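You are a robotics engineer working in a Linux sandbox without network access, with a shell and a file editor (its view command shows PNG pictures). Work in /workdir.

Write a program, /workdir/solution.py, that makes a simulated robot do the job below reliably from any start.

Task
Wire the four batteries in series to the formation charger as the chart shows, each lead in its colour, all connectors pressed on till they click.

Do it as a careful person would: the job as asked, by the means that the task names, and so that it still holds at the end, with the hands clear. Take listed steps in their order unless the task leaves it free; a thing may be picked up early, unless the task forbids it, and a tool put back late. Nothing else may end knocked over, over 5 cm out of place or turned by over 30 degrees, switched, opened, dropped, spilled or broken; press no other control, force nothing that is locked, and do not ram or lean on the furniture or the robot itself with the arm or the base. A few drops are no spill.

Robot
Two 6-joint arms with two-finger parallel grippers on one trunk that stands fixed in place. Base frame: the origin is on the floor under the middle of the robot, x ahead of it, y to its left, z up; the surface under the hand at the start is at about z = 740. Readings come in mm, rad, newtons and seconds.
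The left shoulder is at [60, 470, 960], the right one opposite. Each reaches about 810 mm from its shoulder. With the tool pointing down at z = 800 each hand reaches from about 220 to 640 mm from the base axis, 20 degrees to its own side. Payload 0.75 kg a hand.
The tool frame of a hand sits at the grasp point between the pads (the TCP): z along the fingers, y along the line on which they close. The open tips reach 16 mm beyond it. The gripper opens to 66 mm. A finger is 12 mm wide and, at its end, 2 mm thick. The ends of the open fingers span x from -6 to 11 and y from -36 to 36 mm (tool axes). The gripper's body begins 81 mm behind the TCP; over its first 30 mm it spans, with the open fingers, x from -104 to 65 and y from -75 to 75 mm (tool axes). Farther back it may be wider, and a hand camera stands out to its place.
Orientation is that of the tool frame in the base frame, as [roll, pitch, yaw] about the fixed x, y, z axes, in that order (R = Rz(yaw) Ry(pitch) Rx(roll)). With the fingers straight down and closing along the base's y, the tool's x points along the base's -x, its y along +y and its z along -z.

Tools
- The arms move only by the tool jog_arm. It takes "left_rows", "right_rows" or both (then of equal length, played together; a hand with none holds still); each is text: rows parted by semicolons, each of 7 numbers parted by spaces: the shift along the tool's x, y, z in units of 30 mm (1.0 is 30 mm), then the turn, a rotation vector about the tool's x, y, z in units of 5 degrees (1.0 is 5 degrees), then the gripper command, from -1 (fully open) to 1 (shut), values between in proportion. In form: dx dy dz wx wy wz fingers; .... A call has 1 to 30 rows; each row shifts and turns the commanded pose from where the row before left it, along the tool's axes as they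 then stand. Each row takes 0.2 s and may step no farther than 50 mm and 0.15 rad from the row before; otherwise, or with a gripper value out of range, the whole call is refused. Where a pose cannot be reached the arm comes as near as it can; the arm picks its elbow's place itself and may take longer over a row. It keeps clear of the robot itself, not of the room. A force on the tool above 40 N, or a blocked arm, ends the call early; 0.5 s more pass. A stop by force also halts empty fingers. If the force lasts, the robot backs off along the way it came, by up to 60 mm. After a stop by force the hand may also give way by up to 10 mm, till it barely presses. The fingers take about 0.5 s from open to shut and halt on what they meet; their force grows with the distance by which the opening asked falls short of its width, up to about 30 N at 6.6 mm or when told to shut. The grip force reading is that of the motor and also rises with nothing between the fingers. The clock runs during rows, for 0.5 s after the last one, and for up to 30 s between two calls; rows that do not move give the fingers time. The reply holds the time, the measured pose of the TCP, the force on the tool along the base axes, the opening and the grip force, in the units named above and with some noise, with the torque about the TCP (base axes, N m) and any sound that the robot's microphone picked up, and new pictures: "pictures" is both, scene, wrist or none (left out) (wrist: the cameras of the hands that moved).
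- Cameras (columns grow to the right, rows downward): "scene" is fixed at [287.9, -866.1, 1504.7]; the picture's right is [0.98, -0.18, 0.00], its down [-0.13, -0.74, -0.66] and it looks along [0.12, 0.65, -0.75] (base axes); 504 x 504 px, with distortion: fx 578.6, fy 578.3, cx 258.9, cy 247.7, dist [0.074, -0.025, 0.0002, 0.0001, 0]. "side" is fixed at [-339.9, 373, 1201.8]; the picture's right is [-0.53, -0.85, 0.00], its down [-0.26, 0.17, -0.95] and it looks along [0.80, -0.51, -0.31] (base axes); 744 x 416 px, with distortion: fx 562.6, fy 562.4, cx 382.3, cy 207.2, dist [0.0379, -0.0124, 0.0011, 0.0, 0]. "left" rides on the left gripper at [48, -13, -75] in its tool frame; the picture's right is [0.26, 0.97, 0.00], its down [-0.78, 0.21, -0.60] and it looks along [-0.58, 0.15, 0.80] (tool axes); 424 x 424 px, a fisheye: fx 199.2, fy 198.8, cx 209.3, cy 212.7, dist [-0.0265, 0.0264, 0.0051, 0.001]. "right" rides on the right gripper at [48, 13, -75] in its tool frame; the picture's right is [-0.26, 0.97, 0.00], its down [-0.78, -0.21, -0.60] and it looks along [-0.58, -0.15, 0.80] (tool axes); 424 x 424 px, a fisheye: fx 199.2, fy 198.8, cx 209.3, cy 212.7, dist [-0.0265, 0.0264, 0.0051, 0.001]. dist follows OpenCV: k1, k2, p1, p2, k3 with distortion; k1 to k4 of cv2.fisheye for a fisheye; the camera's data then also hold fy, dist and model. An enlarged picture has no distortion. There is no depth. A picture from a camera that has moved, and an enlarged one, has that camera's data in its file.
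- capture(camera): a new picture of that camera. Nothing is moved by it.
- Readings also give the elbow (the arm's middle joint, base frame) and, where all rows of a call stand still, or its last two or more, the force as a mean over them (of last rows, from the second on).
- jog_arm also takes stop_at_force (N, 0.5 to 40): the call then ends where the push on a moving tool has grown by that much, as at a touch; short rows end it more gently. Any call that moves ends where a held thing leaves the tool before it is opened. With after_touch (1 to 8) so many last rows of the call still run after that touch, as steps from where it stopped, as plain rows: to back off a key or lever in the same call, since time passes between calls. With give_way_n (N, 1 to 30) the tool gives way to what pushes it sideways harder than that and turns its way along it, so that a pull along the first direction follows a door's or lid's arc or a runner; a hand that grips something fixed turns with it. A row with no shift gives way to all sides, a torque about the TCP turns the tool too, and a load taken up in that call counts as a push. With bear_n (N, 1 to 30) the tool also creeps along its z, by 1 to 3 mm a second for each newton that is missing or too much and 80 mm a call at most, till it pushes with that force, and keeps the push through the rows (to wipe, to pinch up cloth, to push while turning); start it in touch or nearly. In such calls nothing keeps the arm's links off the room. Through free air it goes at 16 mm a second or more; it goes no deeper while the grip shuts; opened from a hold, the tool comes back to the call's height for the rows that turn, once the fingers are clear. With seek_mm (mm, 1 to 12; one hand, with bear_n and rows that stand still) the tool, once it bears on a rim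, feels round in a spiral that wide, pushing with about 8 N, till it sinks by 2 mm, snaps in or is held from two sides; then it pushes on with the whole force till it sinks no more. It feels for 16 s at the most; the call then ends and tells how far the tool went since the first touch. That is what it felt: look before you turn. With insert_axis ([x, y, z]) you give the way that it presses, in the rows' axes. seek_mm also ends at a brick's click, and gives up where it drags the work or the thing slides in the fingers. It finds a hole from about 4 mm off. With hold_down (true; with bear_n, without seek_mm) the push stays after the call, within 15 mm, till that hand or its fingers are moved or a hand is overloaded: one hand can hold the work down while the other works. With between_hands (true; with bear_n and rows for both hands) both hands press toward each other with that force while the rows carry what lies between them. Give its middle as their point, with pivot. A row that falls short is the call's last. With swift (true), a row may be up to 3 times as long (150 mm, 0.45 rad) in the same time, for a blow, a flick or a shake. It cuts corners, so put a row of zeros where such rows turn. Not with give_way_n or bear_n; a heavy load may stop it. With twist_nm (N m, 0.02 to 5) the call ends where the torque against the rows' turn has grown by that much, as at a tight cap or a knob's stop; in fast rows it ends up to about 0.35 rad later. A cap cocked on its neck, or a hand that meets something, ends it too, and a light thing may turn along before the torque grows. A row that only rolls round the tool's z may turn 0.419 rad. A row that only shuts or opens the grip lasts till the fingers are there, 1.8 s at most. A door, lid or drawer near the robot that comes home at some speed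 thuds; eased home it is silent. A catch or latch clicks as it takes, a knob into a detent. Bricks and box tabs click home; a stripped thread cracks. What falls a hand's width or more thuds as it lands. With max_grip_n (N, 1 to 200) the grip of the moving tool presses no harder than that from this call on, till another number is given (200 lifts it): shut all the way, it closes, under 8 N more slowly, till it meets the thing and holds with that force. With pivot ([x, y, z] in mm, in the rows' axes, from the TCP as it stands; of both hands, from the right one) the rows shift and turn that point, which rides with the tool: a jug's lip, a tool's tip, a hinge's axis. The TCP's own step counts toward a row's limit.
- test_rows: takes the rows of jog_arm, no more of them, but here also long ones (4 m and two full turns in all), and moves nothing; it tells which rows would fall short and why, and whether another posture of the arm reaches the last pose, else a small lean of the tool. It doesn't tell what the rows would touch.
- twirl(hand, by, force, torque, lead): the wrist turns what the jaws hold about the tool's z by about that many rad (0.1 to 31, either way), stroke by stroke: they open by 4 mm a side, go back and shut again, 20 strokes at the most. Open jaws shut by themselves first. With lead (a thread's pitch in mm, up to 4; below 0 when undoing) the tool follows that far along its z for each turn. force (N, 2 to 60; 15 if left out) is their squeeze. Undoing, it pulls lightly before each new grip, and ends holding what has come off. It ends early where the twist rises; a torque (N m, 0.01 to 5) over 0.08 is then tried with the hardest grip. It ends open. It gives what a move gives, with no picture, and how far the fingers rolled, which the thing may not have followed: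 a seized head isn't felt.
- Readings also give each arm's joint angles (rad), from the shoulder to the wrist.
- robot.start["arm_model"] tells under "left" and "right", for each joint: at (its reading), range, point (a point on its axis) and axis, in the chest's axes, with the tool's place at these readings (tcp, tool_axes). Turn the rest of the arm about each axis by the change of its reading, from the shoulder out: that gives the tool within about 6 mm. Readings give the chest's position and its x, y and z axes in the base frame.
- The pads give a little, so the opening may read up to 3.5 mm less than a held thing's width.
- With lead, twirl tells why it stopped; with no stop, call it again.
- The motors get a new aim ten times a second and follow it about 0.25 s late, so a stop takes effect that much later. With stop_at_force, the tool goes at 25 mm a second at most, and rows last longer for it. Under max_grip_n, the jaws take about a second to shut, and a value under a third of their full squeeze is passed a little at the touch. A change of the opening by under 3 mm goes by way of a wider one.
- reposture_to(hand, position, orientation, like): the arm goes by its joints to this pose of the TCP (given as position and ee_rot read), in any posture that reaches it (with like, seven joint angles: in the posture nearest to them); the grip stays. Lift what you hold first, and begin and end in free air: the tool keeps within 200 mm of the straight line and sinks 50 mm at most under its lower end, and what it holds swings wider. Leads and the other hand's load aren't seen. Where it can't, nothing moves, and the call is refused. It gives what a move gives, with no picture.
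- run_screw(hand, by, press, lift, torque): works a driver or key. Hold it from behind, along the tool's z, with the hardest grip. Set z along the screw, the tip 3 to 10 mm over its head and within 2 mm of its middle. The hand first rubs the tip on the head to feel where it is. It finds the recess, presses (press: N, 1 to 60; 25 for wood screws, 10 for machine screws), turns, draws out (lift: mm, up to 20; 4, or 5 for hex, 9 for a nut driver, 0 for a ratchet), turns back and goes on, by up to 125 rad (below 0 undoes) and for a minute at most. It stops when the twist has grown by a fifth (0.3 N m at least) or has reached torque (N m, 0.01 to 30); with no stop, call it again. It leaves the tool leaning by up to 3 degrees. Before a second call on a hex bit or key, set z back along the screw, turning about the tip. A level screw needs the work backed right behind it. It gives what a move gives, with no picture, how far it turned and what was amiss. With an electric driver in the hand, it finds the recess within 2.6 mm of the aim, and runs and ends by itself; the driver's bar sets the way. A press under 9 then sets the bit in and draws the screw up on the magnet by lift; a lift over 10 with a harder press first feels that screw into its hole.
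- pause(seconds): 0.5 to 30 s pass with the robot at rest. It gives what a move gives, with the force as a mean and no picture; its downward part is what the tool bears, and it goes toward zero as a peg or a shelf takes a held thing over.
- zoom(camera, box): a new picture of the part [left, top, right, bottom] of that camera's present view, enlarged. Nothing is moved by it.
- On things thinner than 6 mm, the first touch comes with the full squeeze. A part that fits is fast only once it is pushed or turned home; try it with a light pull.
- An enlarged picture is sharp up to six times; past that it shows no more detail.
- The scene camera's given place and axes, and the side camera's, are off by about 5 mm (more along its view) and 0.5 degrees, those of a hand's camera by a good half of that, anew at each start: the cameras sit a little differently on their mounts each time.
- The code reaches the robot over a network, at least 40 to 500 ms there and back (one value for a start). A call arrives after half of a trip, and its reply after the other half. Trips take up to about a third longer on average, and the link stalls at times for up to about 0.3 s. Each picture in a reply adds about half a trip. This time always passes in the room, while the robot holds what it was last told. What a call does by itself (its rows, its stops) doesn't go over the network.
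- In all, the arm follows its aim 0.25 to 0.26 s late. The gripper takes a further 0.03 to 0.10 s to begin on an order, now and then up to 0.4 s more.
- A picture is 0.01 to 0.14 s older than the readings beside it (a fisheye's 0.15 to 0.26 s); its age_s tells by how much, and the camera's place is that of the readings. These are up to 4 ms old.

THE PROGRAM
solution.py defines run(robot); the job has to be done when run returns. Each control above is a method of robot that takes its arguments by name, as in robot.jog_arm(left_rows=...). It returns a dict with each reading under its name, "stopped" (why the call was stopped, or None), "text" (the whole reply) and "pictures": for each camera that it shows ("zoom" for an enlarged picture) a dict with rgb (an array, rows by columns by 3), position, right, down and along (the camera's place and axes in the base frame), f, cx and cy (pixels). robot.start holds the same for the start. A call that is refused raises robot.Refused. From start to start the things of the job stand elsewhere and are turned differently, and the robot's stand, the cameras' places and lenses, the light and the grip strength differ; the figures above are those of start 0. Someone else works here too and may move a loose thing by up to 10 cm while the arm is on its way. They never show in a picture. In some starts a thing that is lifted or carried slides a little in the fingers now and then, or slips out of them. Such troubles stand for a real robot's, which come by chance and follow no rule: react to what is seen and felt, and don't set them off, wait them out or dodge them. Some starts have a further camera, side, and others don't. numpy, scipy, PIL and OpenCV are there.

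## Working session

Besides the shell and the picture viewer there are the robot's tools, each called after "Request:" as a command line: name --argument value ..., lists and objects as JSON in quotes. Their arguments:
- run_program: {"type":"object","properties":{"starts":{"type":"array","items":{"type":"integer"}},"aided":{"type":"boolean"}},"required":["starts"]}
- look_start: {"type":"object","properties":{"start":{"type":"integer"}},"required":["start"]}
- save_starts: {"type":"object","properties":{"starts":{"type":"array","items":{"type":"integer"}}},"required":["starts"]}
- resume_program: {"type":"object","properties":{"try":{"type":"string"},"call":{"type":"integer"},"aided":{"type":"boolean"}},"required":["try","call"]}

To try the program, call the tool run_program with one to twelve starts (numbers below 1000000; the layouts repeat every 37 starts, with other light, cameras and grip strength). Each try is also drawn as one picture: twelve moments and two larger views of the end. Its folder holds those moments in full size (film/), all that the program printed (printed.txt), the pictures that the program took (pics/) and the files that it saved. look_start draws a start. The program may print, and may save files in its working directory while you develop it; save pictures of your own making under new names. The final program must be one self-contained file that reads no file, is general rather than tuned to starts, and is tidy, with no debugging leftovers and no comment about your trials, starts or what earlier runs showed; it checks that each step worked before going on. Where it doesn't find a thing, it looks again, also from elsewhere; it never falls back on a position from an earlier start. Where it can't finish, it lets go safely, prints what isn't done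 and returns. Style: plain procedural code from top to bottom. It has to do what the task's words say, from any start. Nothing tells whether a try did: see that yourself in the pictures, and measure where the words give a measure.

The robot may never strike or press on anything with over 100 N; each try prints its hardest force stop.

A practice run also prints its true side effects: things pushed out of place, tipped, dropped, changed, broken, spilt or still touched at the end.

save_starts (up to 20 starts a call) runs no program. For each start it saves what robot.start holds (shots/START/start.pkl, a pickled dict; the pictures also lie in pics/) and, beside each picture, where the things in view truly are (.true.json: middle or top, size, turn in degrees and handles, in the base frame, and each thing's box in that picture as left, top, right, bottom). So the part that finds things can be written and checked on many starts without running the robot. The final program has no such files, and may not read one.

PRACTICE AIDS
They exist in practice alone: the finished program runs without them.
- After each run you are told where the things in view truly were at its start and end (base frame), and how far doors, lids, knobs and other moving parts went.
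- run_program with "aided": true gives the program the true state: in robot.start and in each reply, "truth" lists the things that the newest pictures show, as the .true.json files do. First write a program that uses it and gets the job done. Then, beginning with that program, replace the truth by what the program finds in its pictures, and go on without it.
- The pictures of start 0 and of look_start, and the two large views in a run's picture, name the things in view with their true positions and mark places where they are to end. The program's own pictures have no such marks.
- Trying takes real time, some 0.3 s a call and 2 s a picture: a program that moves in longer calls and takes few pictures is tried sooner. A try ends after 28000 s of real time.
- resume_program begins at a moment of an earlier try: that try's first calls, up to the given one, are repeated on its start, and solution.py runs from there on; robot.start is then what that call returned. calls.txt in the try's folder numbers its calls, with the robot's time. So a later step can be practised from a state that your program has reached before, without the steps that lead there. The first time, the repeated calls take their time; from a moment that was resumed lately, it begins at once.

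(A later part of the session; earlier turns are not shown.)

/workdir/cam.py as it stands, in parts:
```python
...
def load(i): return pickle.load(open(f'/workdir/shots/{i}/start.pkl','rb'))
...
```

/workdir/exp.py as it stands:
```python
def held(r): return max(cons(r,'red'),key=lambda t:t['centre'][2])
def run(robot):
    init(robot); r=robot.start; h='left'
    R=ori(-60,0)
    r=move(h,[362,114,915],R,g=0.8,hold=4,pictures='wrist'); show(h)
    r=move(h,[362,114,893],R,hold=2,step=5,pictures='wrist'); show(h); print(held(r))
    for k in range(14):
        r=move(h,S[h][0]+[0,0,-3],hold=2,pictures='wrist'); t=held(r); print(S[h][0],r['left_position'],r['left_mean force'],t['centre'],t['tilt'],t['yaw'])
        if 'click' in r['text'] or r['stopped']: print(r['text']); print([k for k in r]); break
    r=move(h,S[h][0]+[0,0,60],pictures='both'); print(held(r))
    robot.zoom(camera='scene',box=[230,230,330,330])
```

```bash
cd /workdir; cat src/b_air.py src/b_cal.py
```

```text
# ---------------------------------------------------------------- keeping clear

def finger_points(opening, margin=0.0):
    """Points on the fingers' surfaces in the tool's frame, by finger, by depth behind the tip and round the section."""
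    side, depth, across, outward = combinations([-1, 1], FINGER_DEPTHS, [0, 0.5, 1], [0, 1])
    back, front = -2.2 - 0.32 * depth - margin, 8 + 0.18 * depth + np.interp(depth, [55, 68], [0, 7]) + margin
    inner, outer = opening / 2 + 0.08 * depth - margin, opening / 2 + 2.3 + 0.38 * depth + margin
    return np.column_stack([back + across * (front - back), side * (inner + outward * (outer - inner)), 16 - depth + margin * (depth == 0)])


def body_balls(arm):
    """Balls (x, y, z, radius) that cover the gripper's rail, motor and cameras, in the tool's frame."""
    rail = [(x, y, -98, 18) for x in (-10, 10) for y in range(-60, 61, 20)]
    roots = [(x, y, -72, 16) for x in (-10, 10) for y in (-40, -20, 20, 40)]
    big_camera = [(x, y, z, 23) for x, z in ((-108, -127), (-78, -146), (-50, -150)) for y in (-10, 10)]
    return np.array(rail + roots + big_camera + [(54, 14 * arm.side, -83, 15), (0, 0, -135, 42), (0, 0, -185, 50)], float)


def box_distance(points, low, high):
    out = np.maximum(np.subtract(low, points), np.subtract(points, high))
    return norm(np.maximum(out, 0)) + np.minimum(out.max(-1), 0)


def pillar_distance(points, x, y, radius, top):
    out = np.stack([np.hypot(points[..., 0] - x, points[..., 1] - y) - radius, points[..., 2] - top], -1)
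    return norm(np.maximum(out, 0)) + np.minimum(out.max(-1), 0)


def rod_distance(points, a, b, radius):
    part = np.clip((points - a) @ (b - a) / max((b - a) @ (b - a), 1e-6), 0, 1)
    return norm(points - a - part[..., None] * (b - a)) - radius


def room_distance(points, spare=None):
    """How far points are from all that stands fast; the post named `spare` doesn't count."""
    distances = [points[..., 2] - TABLE, box_distance(points, (-400, -900, 0), (195, 900, 838))]
    distances += [pillar_distance(points, *arm.shoulder[:2], 95, 1000) for arm in world.arms]
    if world.fixture is not None:
        local = place(inverse(world.fixture), points)
        distances += [box_distance(local, low, high) for low, high in BLOCKS]
        for name, (x, y) in POSTS.items():
            distances.append(pillar_distance(local, x, y, 12.5, POST_FOOT + 0.5))
            if name != spare:
                distances.append(pillar_distance(local, x, y, *((14, POST_FOOT + 35) if name in world.plugged else (6, POST_TOP))))
    if world.chart is not None:
        local = place(inverse(world.chart), points)
        board = 0.94 * local[..., 0] - 0.34 * (local[..., 2] - TABLE)
        distances.append(np.maximum(box_distance(local, (0, -world.chart_width, 0), (210, world.chart_width, 1012)), -board))
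    return np.min(distances, axis=0)


def loose_distance(points, spare=None):
    """How far points are from the connectors that lie about, but for `spare`."""
    distances = [np.full(points.shape[:-1], 500.0)]
    for other in world.loose:
        if other is not spare:
            distances += [rod_distance(points, *place(other.pose, [(0, 0, 7), (0, 0, 26)]), 13),
                          rod_distance(points, *place(other.pose, [(0, 0, 20), (18, 0, 20)]), 4)]
    return np.min(distances, axis=0)


def body_clearance(arm, q, post=None, spare=None):
    """The least gap between the room and the gripper's body or the forearm."""
    elbow, wrist, T = chain(arm, q)
    balls = body_balls(arm)
    forearm = wrist[..., None, :] + np.linspace(0.15, 0.75, 4)[:, None] * (elbow - wrist)[..., None, :]
    points = np.concatenate([place(T, balls[:, :3]), forearm], -2)
    gaps = np.minimum(room_distance(points, post), loose_distance(points, spare))
    return (gaps - np.append(balls[:, 3], [42] * 4)).min(-1)


def finger_clearance(T, opening, post=None, spare=None):
    points = place(T, finger_points(opening))
    return np.minimum(room_distance(points, post), loose_distance(points, spare)).min(-1)


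def clearance(arm, q):
    """The least gap between the room and the arm."""
    tips = place(forward(arm, q), finger_points(arm.opening)[1::6])
    return np.minimum(body_clearance(arm, q), np.minimum(room_distance(tips), loose_distance(tips)).min(-1) - 5)


def between(corners):
    """A joint path through these joint angles, in small steps."""
    return np.vstack([np.linspace(a, b, int(abs(b - a).max() / 0.04) + 2) for a, b in zip(corners, corners[1:])])


def travel(arm, goal, room=45.0):
    """Takes the empty hand to these joint angles, as high over everything as needed."""
    start, best = joints(arm), None
    for lift in (0, 0.1, 0.2, 0.35, 0.5, 0.7):
        rise = np.array([0, -lift, 0, 0, 0, 0])
        path = between([start, np.maximum(start + rise, JOINT_LOW), np.maximum(goal + rise, JOINT_LOW), goal])
        gaps, tips = clearance(arm, path), forward(arm, path)[:, :3, 3]
        needed = np.minimum(room, np.minimum(gaps[0] + 0.3 * norm(tips - tips[0]), gaps[-1] + 0.3 * norm(tips - tips[-1])))
        lack = (needed - gaps).max()
        if best is None or lack < best[0] - 1:
            best = lack, path, gaps.min() - min(gaps[0], gaps[-1], 10)
        if lack < 3:
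            break
    return best[2] > -3 and follow(arm, best[1], 45.0, rest=2)


def park(arm):
    travel(arm, solve(arm, pose(arm.shoulder + (260, 0, 110), DOWN)))


def vantage_points(arm, target, distances, room=30.0):
    """Joint angles from which the hand's camera has `target` in free view, and the lines of sight."""
    heading, tilt, roll, distance = combinations(np.radians(np.arange(0, 360, 20)), np.radians([-40, -25, -12, 0, 15, 30, 45]),
                                                 np.radians([-35, -18, 0, 18, 35]), distances)
    R = turn(2, heading) @ turn(1, -tilt) @ turn(0, roll) @ DOWN
    sight = R @ unit(np.array([-0.24, -0.08 * arm.side, 0.97]))
    q = solve(arm, pose(target - R @ arm.mount[:3, 3] - distance[:, None] * sight, R))
    good = (slack(arm, q) > 0.05) & (sight[:, 2] < -0.55) & (abs(q[:, 3]) < 1.3)
    good[good] = clearance(arm, q[good]) > room
    return q[good], sight[good]


# ---------------------------------------------------------------- calibration

def find_caps(view):
    """The middles of the yellow spots that are as large as a vent cap."""
    rgb = view.rgb.astype(np.float32)
    yellow = np.minimum(rgb[..., 0], rgb[..., 1]) - rgb[..., 2]
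    peak = cv2.dilate(cv2.GaussianBlur(yellow, (0, 0), 0.8), np.ones((9, 9)))
    mask = (yellow > 0.15 * (rgb.max(2) + 10)) & (yellow > 25) & (yellow > 0.55 * peak)
    _, _, stats, uv = cv2.connectedComponentsWithStats(mask.astype(np.uint8), connectivity=4)
    uv, area = uv[1:], stats[1:, 4]
    steep = np.clip(-rays(view, uv)[:, 2], 0.01, 1)
    distance = (view.pose[2, 3] - CAPS[0, 2]) / steep
    expected = (133 * steep + 39 * np.sqrt(1 - steep ** 2)) * (view.focal[0] / distance) ** 2
    return uv[(steep > 0.4) & (area > 6) & (area > 0.55 * expected) & (area < 1.9 * expected)]


def match_caps(view, reach):
    """Pairs the yellow spots with the pattern of caps, within `reach` of where it is expected."""
    uv = find_caps(view)
    if len(uv) < 12:
        return None
    frame = pose() if world.fixture is None else world.fixture
    spots = place(inverse(frame), on_level(view, uv, CAPS[0, 2]))[:, :2]
    tree = cKDTree(spots)
    scale, angle, spot, cap = combinations(np.linspace(0.88, 1.12, 5), np.radians(np.arange(-24, 25, 3)), np.arange(len(uv)), [0, 6, 12, 18])
    R = turn(2, angle)[:, :2, :2] * scale[:, None, None]
    guesses = (CAPS[None, :, :2] - CAPS[cap, None, :2]) @ np.swapaxes(R, 1, 2) + spots[spot, None]
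    guesses = guesses[norm(guesses.mean(1)) < reach]
    if not len(guesses):
        return None
    distance, nearest = tree.query(guesses)
    best = None
    for k in np.argsort(-np.clip(1 - (distance / 7) ** 2, 0, 1).sum(1))[:40:4]:
        good, partner, x = distance[k] < 7, nearest[k], np.zeros(6)
        caps = place(frame, np.column_stack([CAPS[:, :2] + guesses[k].mean(0), CAPS[:, 2]]))
        middle = caps.mean(0)
        for tolerance in (5, 3, 2):
            if good.sum() < 8:
                break
            x = least_squares(lambda x: np.append(project(view, middle + place(nudge(x), caps[good] - middle)) - uv[partner[good]],
                                                  x / (100, 100, 50, 0.3, 0.3, 1)), x, loss='soft_l1').x
            moved = middle + place(nudge(x), caps - middle)
            miss, partner = cKDTree(rays(view, uv)).query(unit(moved - view.pose[:3, 3]))
            good = miss * norm(moved - view.pose[:3, 3]) < tolerance
        else:
            if best is None or good.sum() > len(best.caps):
                best = Record(view=view, caps=CAPS[good], uv=uv[partner[good]], middle=moved.mean(0), weight=1.0)
    return best if best is not None and len(best.caps) >= 12 else None


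def calibrate():
    """Fits the joints' offsets, the cameras' mounts and the tray's place to all caps seen so far."""
    spread = np.concatenate([np.tile([0.04] * 6 + [2.0, 2.0, 5.0] + [0.005] * 3, 2), [300, 300, 0.02]])
    prior = np.concatenate([np.zeros(24), world.matches[0].middle[:2], [0]])

    def misses(x):
        for arm, part in zip(world.arms, (x[:12], x[12:24])):
            arm.offset, arm.mount_error = part[:6].copy(), part[6:].copy()
        world.fixture = pose((x[24], x[25], 0), turn(2, x[26]))
        for match in world.matches:
            aim_view(match.view)
            match.miss = project(match.view, place(world.fixture, match.caps)) - match.uv
        return np.concatenate([match.weight * match.miss.ravel() / 0.4 for match in world.matches] + [(x - prior) / spread])

    misses(least_squares(misses, prior, x_scale=spread, loss='soft_l1').x)


def sight_fixture(arm, reach):
    """Takes a picture and, if it shows the caps, improves the calibration with it."""
    view = capture(arm)
    match = match_caps(view, reach)
    if match is not None:
        world.matches.append(match)
        calibrate()
    return view, match is not None


def find_fixture():
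    """Looks over the table from several places till the caps are found."""
    left, right = world.arms
    for arm, x, y, heading in ((right, 400, -150, 0.3), (left, 400, 60, -0.3), (right, 450, -280, 0.3), (right, 350, -50, 0.5),
                               (left, 450, 200, -0.3), (right, 480, -120, 0.6), (left, 450, -20, -0.7)):
        travel(arm, solve(arm, pose((x, y, 1000), turn(2, heading) @ turn(1, -0.1) @ DOWN)))
        if sight_fixture(arm, 2000)[1]:
            world.chart, world.chart_width = world.fixture @ pose((150, 0, 0)), 400.0
            return arm
        park(arm)
    return None


def calibrate_arm(arm):
    """Views the caps in postures that differ as much as they can."""
    q, sight = vantage_points(arm, place(world.fixture, (0, -25 * arm.side, CAPS[0, 2])), [190, 240], room=55)
    good = (sight[:, 2] < max(-0.85, np.percentile(sight[:, 2], 40))) & (abs(q[:, 5]) < 2.4)
    q, sight = q[good], sight[good]
    scaled = q * (3, 2, 2, 1, 1.5, 0.6)
    chosen = [np.argmin(sight[:, 2] + 0.3 * abs(q[:, 3]) + 0.3 * abs(q[:, 5]))]
    while len(chosen) < 14:
        chosen.append(norm(scaled[:, None] - scaled[chosen]).min(1).argmax())
    views, found = [], 0
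    for k in chosen[:1] + sorted(chosen[1:8], key=lambda k: q[k, 5]) + chosen[8:]:
        if found < 8 and travel(arm, q[k], 60):
            view, seen = sight_fixture(arm, 70 if found < 3 else 25)
            views.append(view)
            found += seen
    return views if found >= 4 else None
```

```bash
cd /workdir; cat src/c_see.py src/dev.py src/exp.py
```

```text
# ---------------------------------------------------------------- seeing

def ramp(value, low, high):
    return np.clip((value - low) / (high - low), 0, 1)


def classify(view):
    """Adds maps, from 0 to 1, of the leads' colours, the table, the chart and the hand to a picture."""
    rgb = view.rgb.astype(np.float32)
    smooth = cv2.GaussianBlur(rgb, (0, 0), 1.2)
    green = (smooth[..., 1] > 1.035 * smooth[..., ::2].max(2)) & (smooth[..., 1] > 80)
    if green.mean() > 0.02:
        view.arm.table_colour = np.median(smooth[green & (smooth[..., 1] >= np.percentile(smooth[green][:, 1], 40))], axis=0)
    r, g, b = np.moveaxis((rgb if view.fisheye is not None else smooth) / view.arm.table_colour, 2, 0)
    tint = np.moveaxis(smooth / view.arm.table_colour, 2, 0)
    greenness = tint[1] - (tint[0] + tint[2]) / 2
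    view.maps = {'red': ramp((r - g) / (r + g + 0.1), 0.14, 0.36), 'blue': ramp((b - r) / (b + r + 0.1), 0.08, 0.26),
                 'black': ramp(np.maximum(g + 2.5 * np.clip(greenness, -0.06, 0.03), np.maximum(r, b) - 0.15), 0.72, 0.42),
                 'table': 1.0 * ((abs(tint[0] - tint[1]) < 0.08 * tint[1]) & (abs(tint[2] - tint[1]) < 0.08 * tint[1]) & (g > 0.6)),
                 'chart': 1.0 * ((greenness < -0.08 * tint[1]) & (g > 0.7) & (abs(r - b) < 0.25))}
    view.maps = {name: (255 * value).astype(np.uint8) for name, value in view.maps.items()}
    hand = np.zeros(rgb.shape[:2], np.uint8)
    local = place(inverse(view.pose) @ view.tool, finger_points(view.width, 1.0)).reshape(2, len(FINGER_DEPTHS), 6, 3)
    for finger in local:
        for part in zip(finger, finger[1:]):
            if np.vstack(part)[:, 2].min() > 1:
                cv2.fillConvexPoly(hand, cv2.convexHull(np.clip(pixels(view, np.vstack(part)), -9000, 9000).round().astype(np.int32)), 255)
    if view.fisheye is not None:
        v, u = np.indices(hand.shape)
        hand[(np.hypot(u - view.middle[0], v - view.middle[1]) > 1.02 * view.focal[0]) | (v > view.middle[1] + 0.7 * view.focal[1])] = 255
    view.maps['hand'] = hand


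def sample(image, uv, outside=0):
    """The image's values at these pixels."""
    flat = np.clip(uv, -99, 9999).reshape(-1, 2).astype(np.float32)
    parts = [cv2.remap(image, flat[None, k:k + 30000], None, cv2.INTER_LINEAR, borderValue=outside)[0] for k in range(0, len(flat), 30000)]
    return np.concatenate(parts).reshape(uv.shape[:-1] + image.shape[2:])


def fixture_range(origin, directions):
    """How far rays run before they meet the tray, the batteries or the charger."""
    start, way = place(inverse(world.fixture), origin), directions @ world.fixture[:3, :3] + 1e-9
    reach = np.full(way.shape[:-1], np.inf)
    for low, high in BLOCKS:
        a, b = (low - start) / way, (high - start) / way
        enter, leave = np.minimum(a, b).max(-1), np.maximum(a, b).min(-1)
        reach = np.where((enter < leave) & (enter > 0), np.minimum(reach, enter), reach)
    return reach


def sightings(view, points):
    """For each point its pixel and distance, whether nothing hides it, and whether bare table lies behind it."""
    origin = view.pose[:3, 3]
    distance, way = norm(points - origin), unit(points - origin)
    uv, blocked = project(view, points), fixture_range(origin, way)
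    visible = (sample(view.maps['hand'], uv, 255) < 20) & (blocked > distance) & (way @ view.pose[:3, 2] > 0.3)
    ground = place(inverse(world.fixture), origin + way * ((TABLE - origin[2]) / np.minimum(way[..., 2], -1e-3))[..., None])
    bare = np.isinf(blocked) & (ground[..., 0] > -168) & (ground[..., 0] < 420) & (ground[..., 1] < 505)
    return uv, distance, visible, bare


def spot_connectors(views, colour, points):
    """The points round which every view shows a lump of this colour as thick as a connector."""
    pro, contra, clear, total = np.zeros((4, len(points)))
    for view in views:
        uv, distance, visible, bare = sightings(view, points)
        mask = ((view.maps[colour] > 110) | (view.maps['hand'] > 0)).astype(np.uint8)
        size = (sample(cv2.distanceTransform(mask, cv2.DIST_L2, 5), uv) + 0.3) * distance / view.focal[0]
        visible &= distance < 2.3 * view.focal[0]
        pro += visible & (size >= 6.5)
        contra += visible & (size < 4.5)
        clear += visible & bare & (size >= 6.5) & (size < 17)
        total += visible * np.minimum(size, 11)
    score = np.where((pro >= 2) & (clear >= 1) & (contra <= 0.2 * pro), total / np.maximum(pro + contra, 1) + 0.2 * np.minimum(clear, 5), 0)
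    found = []
    while score.max(initial=0) > 0:
        near = norm(points - points[score.argmax()])
        found.append(points[(near < 8) & (score > score.max() - 1)].mean(0))
        score[near < 19] = 0
    return found


def evidence(views, colour, middle, radius, step):
    """Rays round `middle`, how much of the colour each shows, and how much that counts."""
    a, b = combinations(*[np.arange(-radius, radius + 0.1, step)] * 2)
    disc = np.column_stack([a, b])[np.hypot(a, b) <= radius]
    parts = []
    for view in views:
        origin = view.pose[:3, 3]
        across = unit(np.cross(middle - origin, view.pose[:3, 1]))
        points = middle + disc @ np.array([across, unit(np.cross(across, middle - origin))])
        uv, distance, visible, bare = sightings(view, points + 8 * unit(origin - points))
        shown = sample(view.maps[colour], uv) / 255
        weight = np.where(bare | (colour == 'red'), 1 - 0.35 * shown, 1 - shown) * min(1, 1.2 * view.focal[0] / distance.mean())
        parts.append(np.column_stack([np.broadcast_to(origin, points.shape), unit(points - origin), shown, weight])[visible & (weight > 0.05)])
    parts = np.vstack(parts)
    return Record(origin=parts[:, :3], way=parts[:, 3:6], shown=parts[:, 6], weight=parts[:, 7], step=step)


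def cylinder_outline(seen, middle, axis, radius, length):
    """How far each ray passes outside a cylinder's outline."""
    offset = seen.origin - middle
    offset = offset - seen.way * np.einsum('ij,ij->i', offset, seen.way)[:, None]
    cosine = abs(seen.way @ axis)[:, None]
    sine = np.sqrt(np.maximum(1 - cosine ** 2, 1e-8))
    along = abs(offset @ axis)[:, None] / sine
    across = np.sqrt(np.maximum(np.einsum('ij,ij->i', offset, offset)[:, None] - along ** 2, 0))
    angle = np.linspace(0, np.pi / 2, 7)
    support = length / 2 * sine * np.sin(angle) + radius * np.sqrt(np.cos(angle) ** 2 + (cosine * np.sin(angle)) ** 2)
    return (across * np.cos(angle) + along * np.sin(angle) - support).max(1)


def misfit(seen, T, softness, boot=True):
    """The weighted differences between a connector at the pose T and what the rays show."""
    outside = cylinder_outline(seen, place(T, (0, 0, HEIGHT / 2)), T[:3, 2], RADIUS - 0.2, HEIGHT - 0.2)
    if boot:
        outside = np.minimum(outside, cylinder_outline(seen, place(T, (BOOT_END - 5, 0, BOOT_LEVEL)), T[:3, 0], BOOT_RADIUS, 10))
    return (0.5 - 0.5 * np.tanh(outside / softness) - seen.shown) * seen.weight * seen.step


def refine(seen, T, softness, boot, prior):
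    """The pose near T that fits best, and its cost; `prior` gives further residuals for a pose."""
    centre = pose((0, 0, HEIGHT / 2))

    def moved(x):
        return T @ centre @ nudge(x * (1, 1, 1, 0.07, 0.07, 0.07)) @ inverse(centre)

    fit = least_squares(lambda x: np.concatenate([misfit(seen, moved(x), softness, boot), prior(moved(x)), 0.03 * x]),
                        np.zeros(6), max_nfev=14, ftol=1e-4, xtol=1e-3)
    return moved(fit.x), 2 * fit.cost


def on_table(T):
    """A residual that draws a connector's lowest point to the table, as long as it is near."""
    lowest = place(T, (0, 0, HEIGHT / 2))[2] - HEIGHT / 2 * abs(T[2, 2]) - RADIUS * np.sqrt(max(1 - T[2, 2] ** 2, 0) + 1e-4)
    return [3 * np.arctan((lowest - TABLE) / 2)]


def fit_connector(views, colour, middle):
    """The pose of the connector near `middle`, whether it stands, lies or leans."""
    seen = evidence(views, colour, middle, 28, 2.0)
    if len(seen.shown) < 300:
        return None
    lying = [pose((*middle[:2], max(TABLE + RADIUS, middle[2] - 3)), turn(2, heading) @ turn(1, np.pi / 2)) for heading in np.radians([0, 45, 90, 135])]
    starts = [T @ pose((0, 0, -HEIGHT / 2)) for T in lying + [pose((*middle[:2], max(TABLE + HEIGHT / 2, middle[2])))]]
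    T = min((refine(seen, T, 1.8, False, on_table) for T in starts), key=lambda fit: fit[1])[0]
    seen = evidence(views, colour, place(T, (0, 0, HEIGHT / 2)), 26, 1.0)
    T = refine(seen, T, 0.8, False, on_table)[0]
    fits = []
    for end in (T, T @ pose((0, 0, HEIGHT), turn(0, np.pi))):
        rolled = [end @ pose(R=turn(2, angle)) for angle in np.radians(np.arange(0, 360, 12))]
        fits.append(refine(seen, min(rolled, key=lambda T: np.sum(misfit(seen, T, 0.8) ** 2)), 0.6, True, on_table))
    (T, cost), (other, other_cost) = sorted(fits, key=lambda fit: fit[1] + 60 * (fit[0][2, 2] < -0.7))
    return Record(colour=colour, pose=T, middle=place(T, (0, 0, HEIGHT / 2)), margin=abs(other_cost - cost), flaw=flaw(seen, T), views=views)


def flaw(seen, T):
    """The share of a connector's inside that isn't its colour, plus that of a band round it that is."""
    outside = cylinder_outline(seen, place(T, (0, 0, HEIGHT / 2)), T[:3, 2], RADIUS, HEIGHT)
    inner, band = outside < -1.2, (outside > 1.2) & (outside < 5)
    if inner.sum() * seen.step ** 2 < 150 or band.sum() * seen.step ** 2 < 80:
        return 9.0
    return 4 * np.average(1 - seen.shown[inner], weights=seen.weight[inner]) + np.average(seen.shown[band], weights=seen.weight[band])


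def find_chart(views):
    """Finds the chart's foot: a straight border with table before it and white board behind it."""
    x, y = np.arange(100, 420, 4.0), np.arange(-400, 500, 4.0)
    ground = place(world.fixture, np.column_stack(combinations(x, y, [TABLE])))
    board, table, count = np.zeros((3, len(ground)))
    for view in views:
        uv, _, visible, _ = sightings(view, ground)
        board += visible * sample(view.maps['chart'], uv) / 255
        table += visible * sample(view.maps['table'], uv) / 255
        count += visible
    board, table = ((v / np.maximum(count, 1)).reshape(len(x), len(y)).astype(np.float32) for v in (board, table))
    cx, cy, angle = combinations(np.arange(120, 330, 4.0), np.arange(-150, 250, 10.0), np.radians(np.arange(-30, 31, 2)))
    feet = pose(np.column_stack([cx, cy, 0 * cx]), turn(2, angle))
    score = 0
    for image, depth in ((board, 7), (table, -7)):
        points = place(feet, [(depth, along, 0) for along in range(-200, 201, 20)])
        score = score + sample(image, (points[..., 1::-1] - (y[0], x[0])) / 4).mean(1)
    if score.max() > 1.1:
        world.chart, world.chart_width = world.fixture @ feet[score.argmax()], 235.0


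def best_vantage(arm, target, distances, cost):
    q, sight = vantage_points(arm, target, distances)
    if not len(q):
        return None, np.inf
    costs = cost(sight) + 0.06 * abs(q[:, 3]) + 0.05 * abs(q - joints(arm)).max(1)
    return q[costs.argmin()], costs.min()


def survey():
    """Pictures from above of the table all round the tray and the charger."""
    views = []
    targets = [place(world.fixture, (x, y, TABLE)) for x, y in ((-120, -420), (130, -420), (170, -250), (-20, -260), (-140, -190), (-140, 20),
                                                               (170, -40), (170, 200), (-140, 240), (-100, 400), (120, 400))]
    plans = [[best_vantage(arm, target, [270, 330], lambda sight: sight[:, 2]) for arm in world.arms] for target in targets]
    for k, arm in enumerate(world.arms):
        for target, plan in zip(targets, plans):
            mine = plan[k][1] + 0.0003 * norm(target - arm.shoulder) <= plan[1 - k][1] + 0.0003 * norm(target - world.arms[1 - k].shoulder)
            if mine and plan[k][0] is not None and travel(arm, plan[k][0]):
                views.append(capture(arm))
        park(arm)
    return views


def inspect(arm, target, count=3):
    """Enlarged pictures of `target` from directions that differ, if possible with bare table behind it."""
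    q, sight = vantage_points(arm, target, [150, 190], room=22)
    cameras = place(forward(arm, q), arm.mount[:3, 3])
    hidden = np.zeros(len(q))
    for offset in ((18, 0, 0), (-18, 0, 0), (0, 18, 0), (0, -18, 0), (0, 0, 18)):
        blocked = fixture_range(cameras, unit(target + offset - cameras))
        hidden += np.where(blocked < norm(target - cameras), 1.0, 0.25 * np.isfinite(blocked))
    views, used = [], []
    while len(used) < count and len(q):
        apart = np.min([norm(sight - other) for other in used], axis=0) if used else -sight[:, 2]
        k = np.argmin(0.4 * hidden - np.minimum(apart, 0.85 if used else 1) + 0.1 * abs(q[:, 3]) + 0.08 * abs(q - joints(arm)).max(1))
        used.append(sight[k])
        if travel(arm, q[k], 30):
            views.append(close_up(arm, target, 48))
    return views


import os,re,pickle,time
np.set_printoptions(precision=2,suppress=True,linewidth=200)
def startno():
    m=re.search(r'start(\d+)',os.getcwd()); return int(m.group(1)) if m else 0
DOWN=np.diag([-1.,1,-1])
def ori(yaw,tilt,roll=0): return turn(2,np.radians(yaw))@turn(1,-np.radians(tilt))@turn(0,np.radians(roll))@DOWN
def boot(robot):
    world.robot=robot; world.arms=[new_arm(h,robot.start) for h in('left','right')]; world.matches=[]; world.fixture=None
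    note(robot.start)
    for a in world.arms: resume(a)
def cons(r,col=''): return [t for t in r['truth'] if t['name'].endswith(col+' connector')]
def cal(robot,which=('right','left')):
    boot(robot)
    for a in world.arms: park(a)
    first=find_fixture(); V=[]
    for a in sorted(world.arms,key=lambda a:a is not first):
        if a.name in which: V+=calibrate_arm(a)
        park(a)
    for a in world.arms: print(a.name,np.degrees(a.offset).round(1),a.mount_error[:3].round(1),[(len(m.caps),round(float(np.sqrt((m.miss**2).mean())),2)) for m in world.matches if m.view.arm is a])
    print('fixture',world.fixture[:2,3],np.degrees(world.fixture[1,0]).round(2),world.reply['time'])
    return V
def save(name,*x):
    w=dict(vars(world)); w['robot']=None; w['reply']={k:v for k,v in w['reply'].items() if k!='pictures'}
    pickle.dump((w,*x),open(name,'wb'))
def restore(name,robot=None):
    w,*x=pickle.load(open(name,'rb')); vars(world).update(w); world.robot=robot
    return x
def run(robot):
    import sys; sys.stdout=open('log.txt','w')
    TR={}; cap=robot.capture
    class Rb:
        def __getattr__(s,k):
            def f(**kw):
                r=getattr(robot,k)(**kw)
                for t in r.get('truth',[]): TR[(t['name'],tuple(np.round(np.array(t['centre'])/8)))]=t
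                return r
            return f if k!='start' else robot.start
    V=cal(Rb()); S=survey(); find_chart(S+V); print('chart',place(inverse(world.fixture),world.chart[:3,3]),world.chart_width)
    T=[t for t in TR.values() if 'connector' in t['name']]; C=[]
    T.sort(key=lambda t:-abs(t['tilt'])-np.random.rand())
    for arm in world.arms:
        for t in T[:5]:
            c=np.array(t['centre'])
            if arm is min(world.arms,key=lambda a:norm(a.shoulder-c)): C.append((t,inspect(arm,c)))
        park(arm)
    save('st.pkl',V,S,list(TR.values()),C); sys.stdout.flush()
```

```bash
cd /workdir; cat m17.py; cat m16.py; cat mont.py; ls runs; ls runs/012_start18 runs/013_start4
```

```text
exec(open('core.py').read()); exec(open('src/dev.py').read())
import sys
FIX={4:(525,-50),7:(475,-100),12:(525,-100),21:(475,-100),9:(425,-200),17:(475,-200),18:(425,-100),55:(425,-100)}
D=[]
for st,c in FIX.items():
    restore(f'runs/0{13 if st not in(18,55) else 12}_start{st}/st.pkl')
    for a in world.arms:
        M=[m for m in world.matches if m.view.arm is a and np.sqrt((m.miss**2).mean())<2]
        D.append((st,a,M,np.array([*c,0.])))
def grav(a,q):
    def U(q):
        e,w,T=chain(a,q); return (0.56*e[...,2]+0.4*(e[...,2]+w[...,2])+0.8*place(T,(-8,0,-120))[...,2])*0.0098
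    return (U(q+1e-5*np.eye(6))-U(q))/1e-5
def fk2(a,q,x):
    up=turn(2,a.side*q[0])@turn(1,q[1]); fo=up@turn(1,q[2]); R=fo@turn(2,a.side*q[3])@turn(1,q[4])@turn(2,a.side*q[5])
    return pose(a.shoulder,np.eye(3))@nudge(x['base'])@pose(up@(UPPER_ARM+[x['len'][0],0,x['len'][1]])+(300+x['len'][2])*fo[:,2]+HAND*R[:,2],R)
PR={'off':[.05]*6,'mnt':[3,3,6,.006,.006,.006],'base':[5,5,5,.01,.01,.01],'len':[2,2,2],'grav':[.02]*6,'gain':[.01]*6,'f':[.01,2,2],'fix':[8,8,3],'pat':[.02,.02,.02,3]}
def fit(d,use,pat=np.zeros(4)):
    st,a,M,c=d; G=[grav(a,m.view.read) for m in M]
    def unpack(v):
        x={k:np.zeros(len(p)) for k,p in PR.items()}; i=0
        for k in use: x[k]=v[i:i+len(PR[k])]*PR[k]; i+=len(PR[k])
        return x
    def f(v):
        x=unpack(v); out=[]; p=x['pat']+pat
        for m,g in zip(M,G):
            w=m.view; T=fk2(a,w.read*(1+x['gain'])+x['off']+x['grav']*g,x)@a.mount@nudge(x['mnt'])@getattr(w,'lens',np.eye(4))
            X=m.caps.copy(); X[:,0]*=1+p[0]; X[:,1]=np.sign(X[:,1])*(31*(1+p[1])+(abs(X[:,1])-31)*(1+p[2])); X[:,2]+=p[3]
            uv=pixels(w,place(inverse(T),X+c+x['fix'])); uv=(uv-w.middle)*(1+x['f'][0])+w.middle+x['f'][1:]
            out.append((uv-m.uv).ravel()/0.2)
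        return np.concatenate(out+[v])
    n=sum(len(PR[k]) for k in use); r=least_squares(f,np.zeros(n),loss='soft_l1'); return np.sqrt(np.mean(r.fun[:-n]**2))*.2,unpack(r.x)
if __name__=='__main__':
  for use in (['off','mnt'],['off','mnt','pat'],['off','mnt','pat','fix'],['off','mnt','pat','grav'],['off','mnt','pat','gain'],['off','mnt','pat','f'],['off','mnt','pat','len'],['off','mnt','pat','base']):
    R=[fit(d,use) for d in D]; print(use[2:],np.array([r[0] for r in R]),np.mean([r[0] for r in R]).round(3))
    for k in use[2:]:
        X=np.array([r[1][k] for r in R])*(100 if k in('grav','gain') else np.array([100,100,100,1]) if k=='pat' else 1); print('     ',k,'med',np.median(X,0),'sd',X.std(0))
exec(open('core.py').read()); exec(open('src/dev.py').read())
from mont import mont
import sys
def outline(v,T,col=(255,0,255)):
    im=v.rgb.copy(); a=np.linspace(0,2*np.pi,25)
    for s,c in((0,(0,255,255)),(33,col)): cv2.polylines(im,[project(v,place(T,np.c_[11*np.cos(a),11*np.sin(a),s+0*a])).round().astype(np.int32)],False,c,1)
    cv2.polylines(im,[project(v,place(T,np.c_[18.5+0*a,3.6*np.cos(a),20+3.6*np.sin(a)])).round().astype(np.int32)],False,(255,255,0),1)
    return im
if __name__=='__main__':
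  ims=[];lab=[]
  for st in(4,7,12,21,9,17):
    V,S,TR,C=restore(f'runs/013_start{st}/st.pkl'); T=[t for t in TR if 'connector' in t['name']]
    for v in V+S: aim_view(v); classify(v)
    G=place(world.fixture,np.column_stack(combinations(np.arange(-180,330,3.),np.arange(-510,520,3.),[753])))
    for col in COLOURS:
        t0=time.time(); F=spot_connectors(S+V,col,G); tt=np.array([t['centre'] for t in T if t['name'].startswith(col)])
        print(st,col,len(tt),len(F),[(np.round(norm(tt-f).min(),1) if norm(tt-f).min()<12 else (f-world.fixture[:3,3]).round().tolist()) for f in F].__repr__().replace('np.float64',''),f'{time.time()-t0:.1f}')
    for t,vs in C:
        for v in vs: classify(v)
        t0=time.time(); c=fit_connector(vs,t['name'].split()[0],np.array(t['centre'])+[2,-2,0])
        R=c.pose[:3,:3]; print('   ',t['name'][:5],(c.middle-t['centre']).round(1),'tilt',t['tilt'],round(np.degrees(np.arccos(R[2,2]))),'yaw',t['yaw'],round(np.degrees(np.arctan2(R[1,0],R[0,0]))),'bootz',round(np.degrees(np.arcsin(R[2,0]))),f'margin {c.margin:.1f} flaw {c.flaw:.2f} {time.time()-t0:.1f}s')
        if t['tilt']>20: ims+=[outline(v,c.pose) for v in vs]; lab+=[str(st)]*len(vs)
  mont(ims,'view/a.png',6,280,lab)
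import sys
from PIL import Image, ImageDraw
def mont(files,out,cols=4,size=None,labels=None):
    ims=[Image.open(f).convert('RGB') if isinstance(f,str) else Image.fromarray(f) for f in files]
    if size: ims=[im.resize((size,int(size*im.height/im.width)),Image.LANCZOS) for im in ims]
    w=max(i.width for i in ims); h=max(i.height for i in ims)
    rows=(len(ims)+cols-1)//cols
    M=Image.new('RGB',(w*min(cols,len(ims)),h*rows))
    for k,im in enumerate(ims):
        d=ImageDraw.Draw(im)
        lab=labels[k] if labels else (files[k].split('/')[-1] if isinstance(files[k],str) else str(k))
        d.rectangle([0,0,6*len(lab)+4,12],fill=(0,0,0)); d.text((2,0),lab,fill=(255,255,0))
        M.paste(im,((k%cols)*w,(k//cols)*h))
    M.save(out)
if __name__=='__main__':
    mont(sys.argv[4:],sys.argv[1],int(sys.argv[2]),int(sys.argv[3]) or None)
003_start18
004_start33
005_start18
006_start18
007_start1
007_start18
007_start33
007_start9
008_start18
008_start33
008_start9
009_start129
009_start18
009_start55
009_start92
010_start18
011_start18
011_start33
012_start18
012_start55
013_start12
013_start17
013_start21
013_start4
013_start7
013_start9
runs/012_start18:
calls.txt
film
film.png
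pics
printed.txt
solution.py
st.pkl

runs/013_start4:
calls.txt
film
film.png
log.txt
pics
printed.txt
solution.py
st.pkl
```

```bash
cd /workdir; cat start0/pics/000_scene.true.json 2>/dev/null | head -80; ls shots/0 shots/0/pics; python3 -c "
import json
for t in json.load(open('shots/0/pics/000_scene.true.json')): print(t)
"
```

```text
shots/0:
pics
start.pkl

shots/0/pics:
000_left.json
000_left.png
000_left.true.json
000_right.json
000_right.png
000_right.true.json
000_scene.json
000_scene.png
000_scene.true.json
000_side.json
000_side.png
000_side.true.json
time_s
things
```

```bash
cd /workdir; python3 -c "
import json
for t in json.load(open('shots/0/pics/000_scene.true.json'))['things']: print(t)
"; cat runs/012_start18/solution.py | sed -n '/^def run/,$p'
```

```text
{'name': 'red lead', 'centre': [507.0, 180.0, 768.0], 'corners': [[532.0, 71.0, 760.0], [532.0, 71.0, 760.0], [467.0, 260.0, 763.0], [446.0, 248.0, 760.0]], 'top_z': 776.0}
{'name': 'red connector', 'centre': [438.0, 232.0, 756.0], 'size': [22.0, 22.0, 33.0], 'yaw': 63.0, 'tilt': 0, 'foot_top_z': [740.0, 773.0]}
{'name': 'red connector', 'centre': [540.0, 55.0, 756.0], 'size': [22.0, 22.0, 33.0], 'yaw': 117.0, 'tilt': 0, 'foot_top_z': [740.0, 773.0], 'box': [301, 130, 311, 150]}
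{'name': 'black lead', 'centre': [363.0, -355.0, 749.0], 'corners': [[285.0, -409.0, 760.0], [461.0, -375.0, 760.0], [461.0, -375.0, 760.0], [314.0, -350.0, 745.0]], 'top_z': 761.0, 'box': [207, 303, 316, 350]}
{'name': 'black connector', 'centre': [274.0, -423.0, 756.0], 'size': [22.0, 22.0, 33.0], 'yaw': 53.0, 'tilt': 0, 'foot_top_z': [740.0, 773.0], 'box': [192, 348, 209, 375]}
{'name': 'black connector', 'centre': [479.0, -379.0, 756.0], 'size': [22.0, 22.0, 33.0], 'yaw': 169.0, 'tilt': 0, 'foot_top_z': [740.0, 773.0], 'box': [316, 306, 337, 329]}
{'name': 'black lead', 'centre': [379.0, -419.0, 749.0], 'corners': [[277.0, -462.0, 760.0], [488.0, -413.0, 760.0], [488.0, -407.0, 761.0], [275.0, -458.0, 761.0]], 'top_z': 761.0, 'box': [202, 329, 341, 383]}
{'name': 'black connector', 'centre': [284.0, -479.0, 756.0], 'size': [22.0, 22.0, 33.0], 'yaw': 112.0, 'tilt': 0, 'foot_top_z': [740.0, 773.0], 'box': [202, 382, 220, 408]}
{'name': 'black connector', 'centre': [489.0, -431.0, 756.0], 'size': [22.0, 22.0, 33.0], 'yaw': 91.0, 'tilt': 0, 'foot_top_z': [740.0, 773.0], 'box': [336, 331, 352, 357]}
{'name': 'black lead', 'centre': [370.0, -541.0, 752.0], 'corners': [[482.0, -571.0, 760.0], [482.0, -571.0, 760.0], [277.0, -508.0, 753.0], [273.0, -520.0, 761.0]], 'top_z': 761.0, 'box': [205, 415, 367, 441]}
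{'name': 'black connector', 'centre': [499.0, -565.0, 756.0], 'size': [22.0, 22.0, 33.0], 'yaw': -162.0, 'tilt': 0, 'foot_top_z': [740.0, 773.0], 'box': [364, 417, 388, 443]}
{'name': 'black connector', 'centre': [286.0, -539.0, 756.0], 'size': [22.0, 22.0, 33.0], 'yaw': 123.0, 'tilt': 0, 'foot_top_z': [740.0, 773.0], 'box': [206, 423, 227, 450]}
{'name': 'blue lead', 'centre': [549.0, 257.0, 752.0], 'corners': [[524.0, 198.0, 756.0], [572.0, 310.0, 751.0], [523.0, 329.0, 760.0], [484.0, 184.0, 760.0]], 'top_z': 761.0, 'box': [274, 64, 303, 97]}
{'name': 'blue connector', 'centre': [467.0, 180.0, 756.0], 'size': [22.0, 22.0, 33.0], 'yaw': 15.0, 'tilt': 0, 'foot_top_z': [740.0, 773.0]}
{'name': 'blue connector', 'centre': [505.0, 326.0, 756.0], 'size': [22.0, 22.0, 33.0], 'yaw': 8.0, 'tilt': 0, 'foot_top_z': [740.0, 773.0], 'box': [261, 60, 275, 77]}
{'name': 'wiring chart', 'centre': [732.0, -81.0, 873.0], 'size': [420.0, 193.0, 265.0], 'yaw': -78.0, 'tilt': 0, 'foot_top_z': [740.0, 1005.0], 'box': [325, -11, 523, 271]}
def run(robot):
    V=cal(robot); a=world.arms[0]; log=[]; Z=[]
    for arm in world.arms:
        travel(arm,solve(arm,pose(place(world.fixture,[-20,-300*arm.side-(100 if arm.side<0 else 0)*-1,880]),ori(0,-20))))
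        for w in (66,44,21,0):
            grip(arm,w,4); z=robot.zoom(camera=arm.name,box=[120,120,300,300]); Z.append(picture_of(arm,z['pictures']['zoom']))
        park(arm)
    rng=np.random.default_rng(1); T=pose([400,280,930],ori(-20,10)); travel(a,solve(a,T)); E=[]
    for k in range(18):
        T=shifted(T,unit(rng.normal(size=3))*[10,3,1][k%3]); glide(a,T); E.append(norm(tool(a)[:3,3]-T[:3,3]))
    print(np.round(E,1),a.sag*1000,a.play*1000)
    for yaw,tilt,roll in[(-40,0,0),(-40,25,0),(-10,15,25)]:
        P=place(world.fixture,[0,265,826]); R=ori(yaw,tilt,roll); T=pose(P-R[:,2]*16,R)
        travel(a,solve(a,shifted(T,[0,0,30]))); glide(a,shifted(T,[0,0,4]),8); settle(a,shifted(T,[0,0,4])); glide(a,shifted(T,[0,0,-1]),3)
        q0=joints(a); base=a.aim; J=jacobian(a,q0)[:3]
        for f in [(0,0,0),(0,0,-5),(0,0,-10),(0,0,-15),(0,0,-20),(0,0,-25),(5,0,-25),(-5,0,-25),(0,5,-25),(0,-5,-25),(0,0,-25),(0,0,-15),(0,0,-5)]:
            send(a,[base+J.T@f/JOINT_STIFFNESS],rest=3); r=world.reply
            print(f,r['left_mean force'],(tool(a)[:3,3]-forward(a,q0)[:3,3]).round(1),((joints(a)-q0)*1000).round(0)); log.append((f,a.aim,a.read,r['left_mean force'],r['left_wrist_torque']))
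            if r['stopped']: print(r['stopped']); break
        glide(a,shifted(T,[0,0,40]))
    save('st.pkl',V,Z,log)
```

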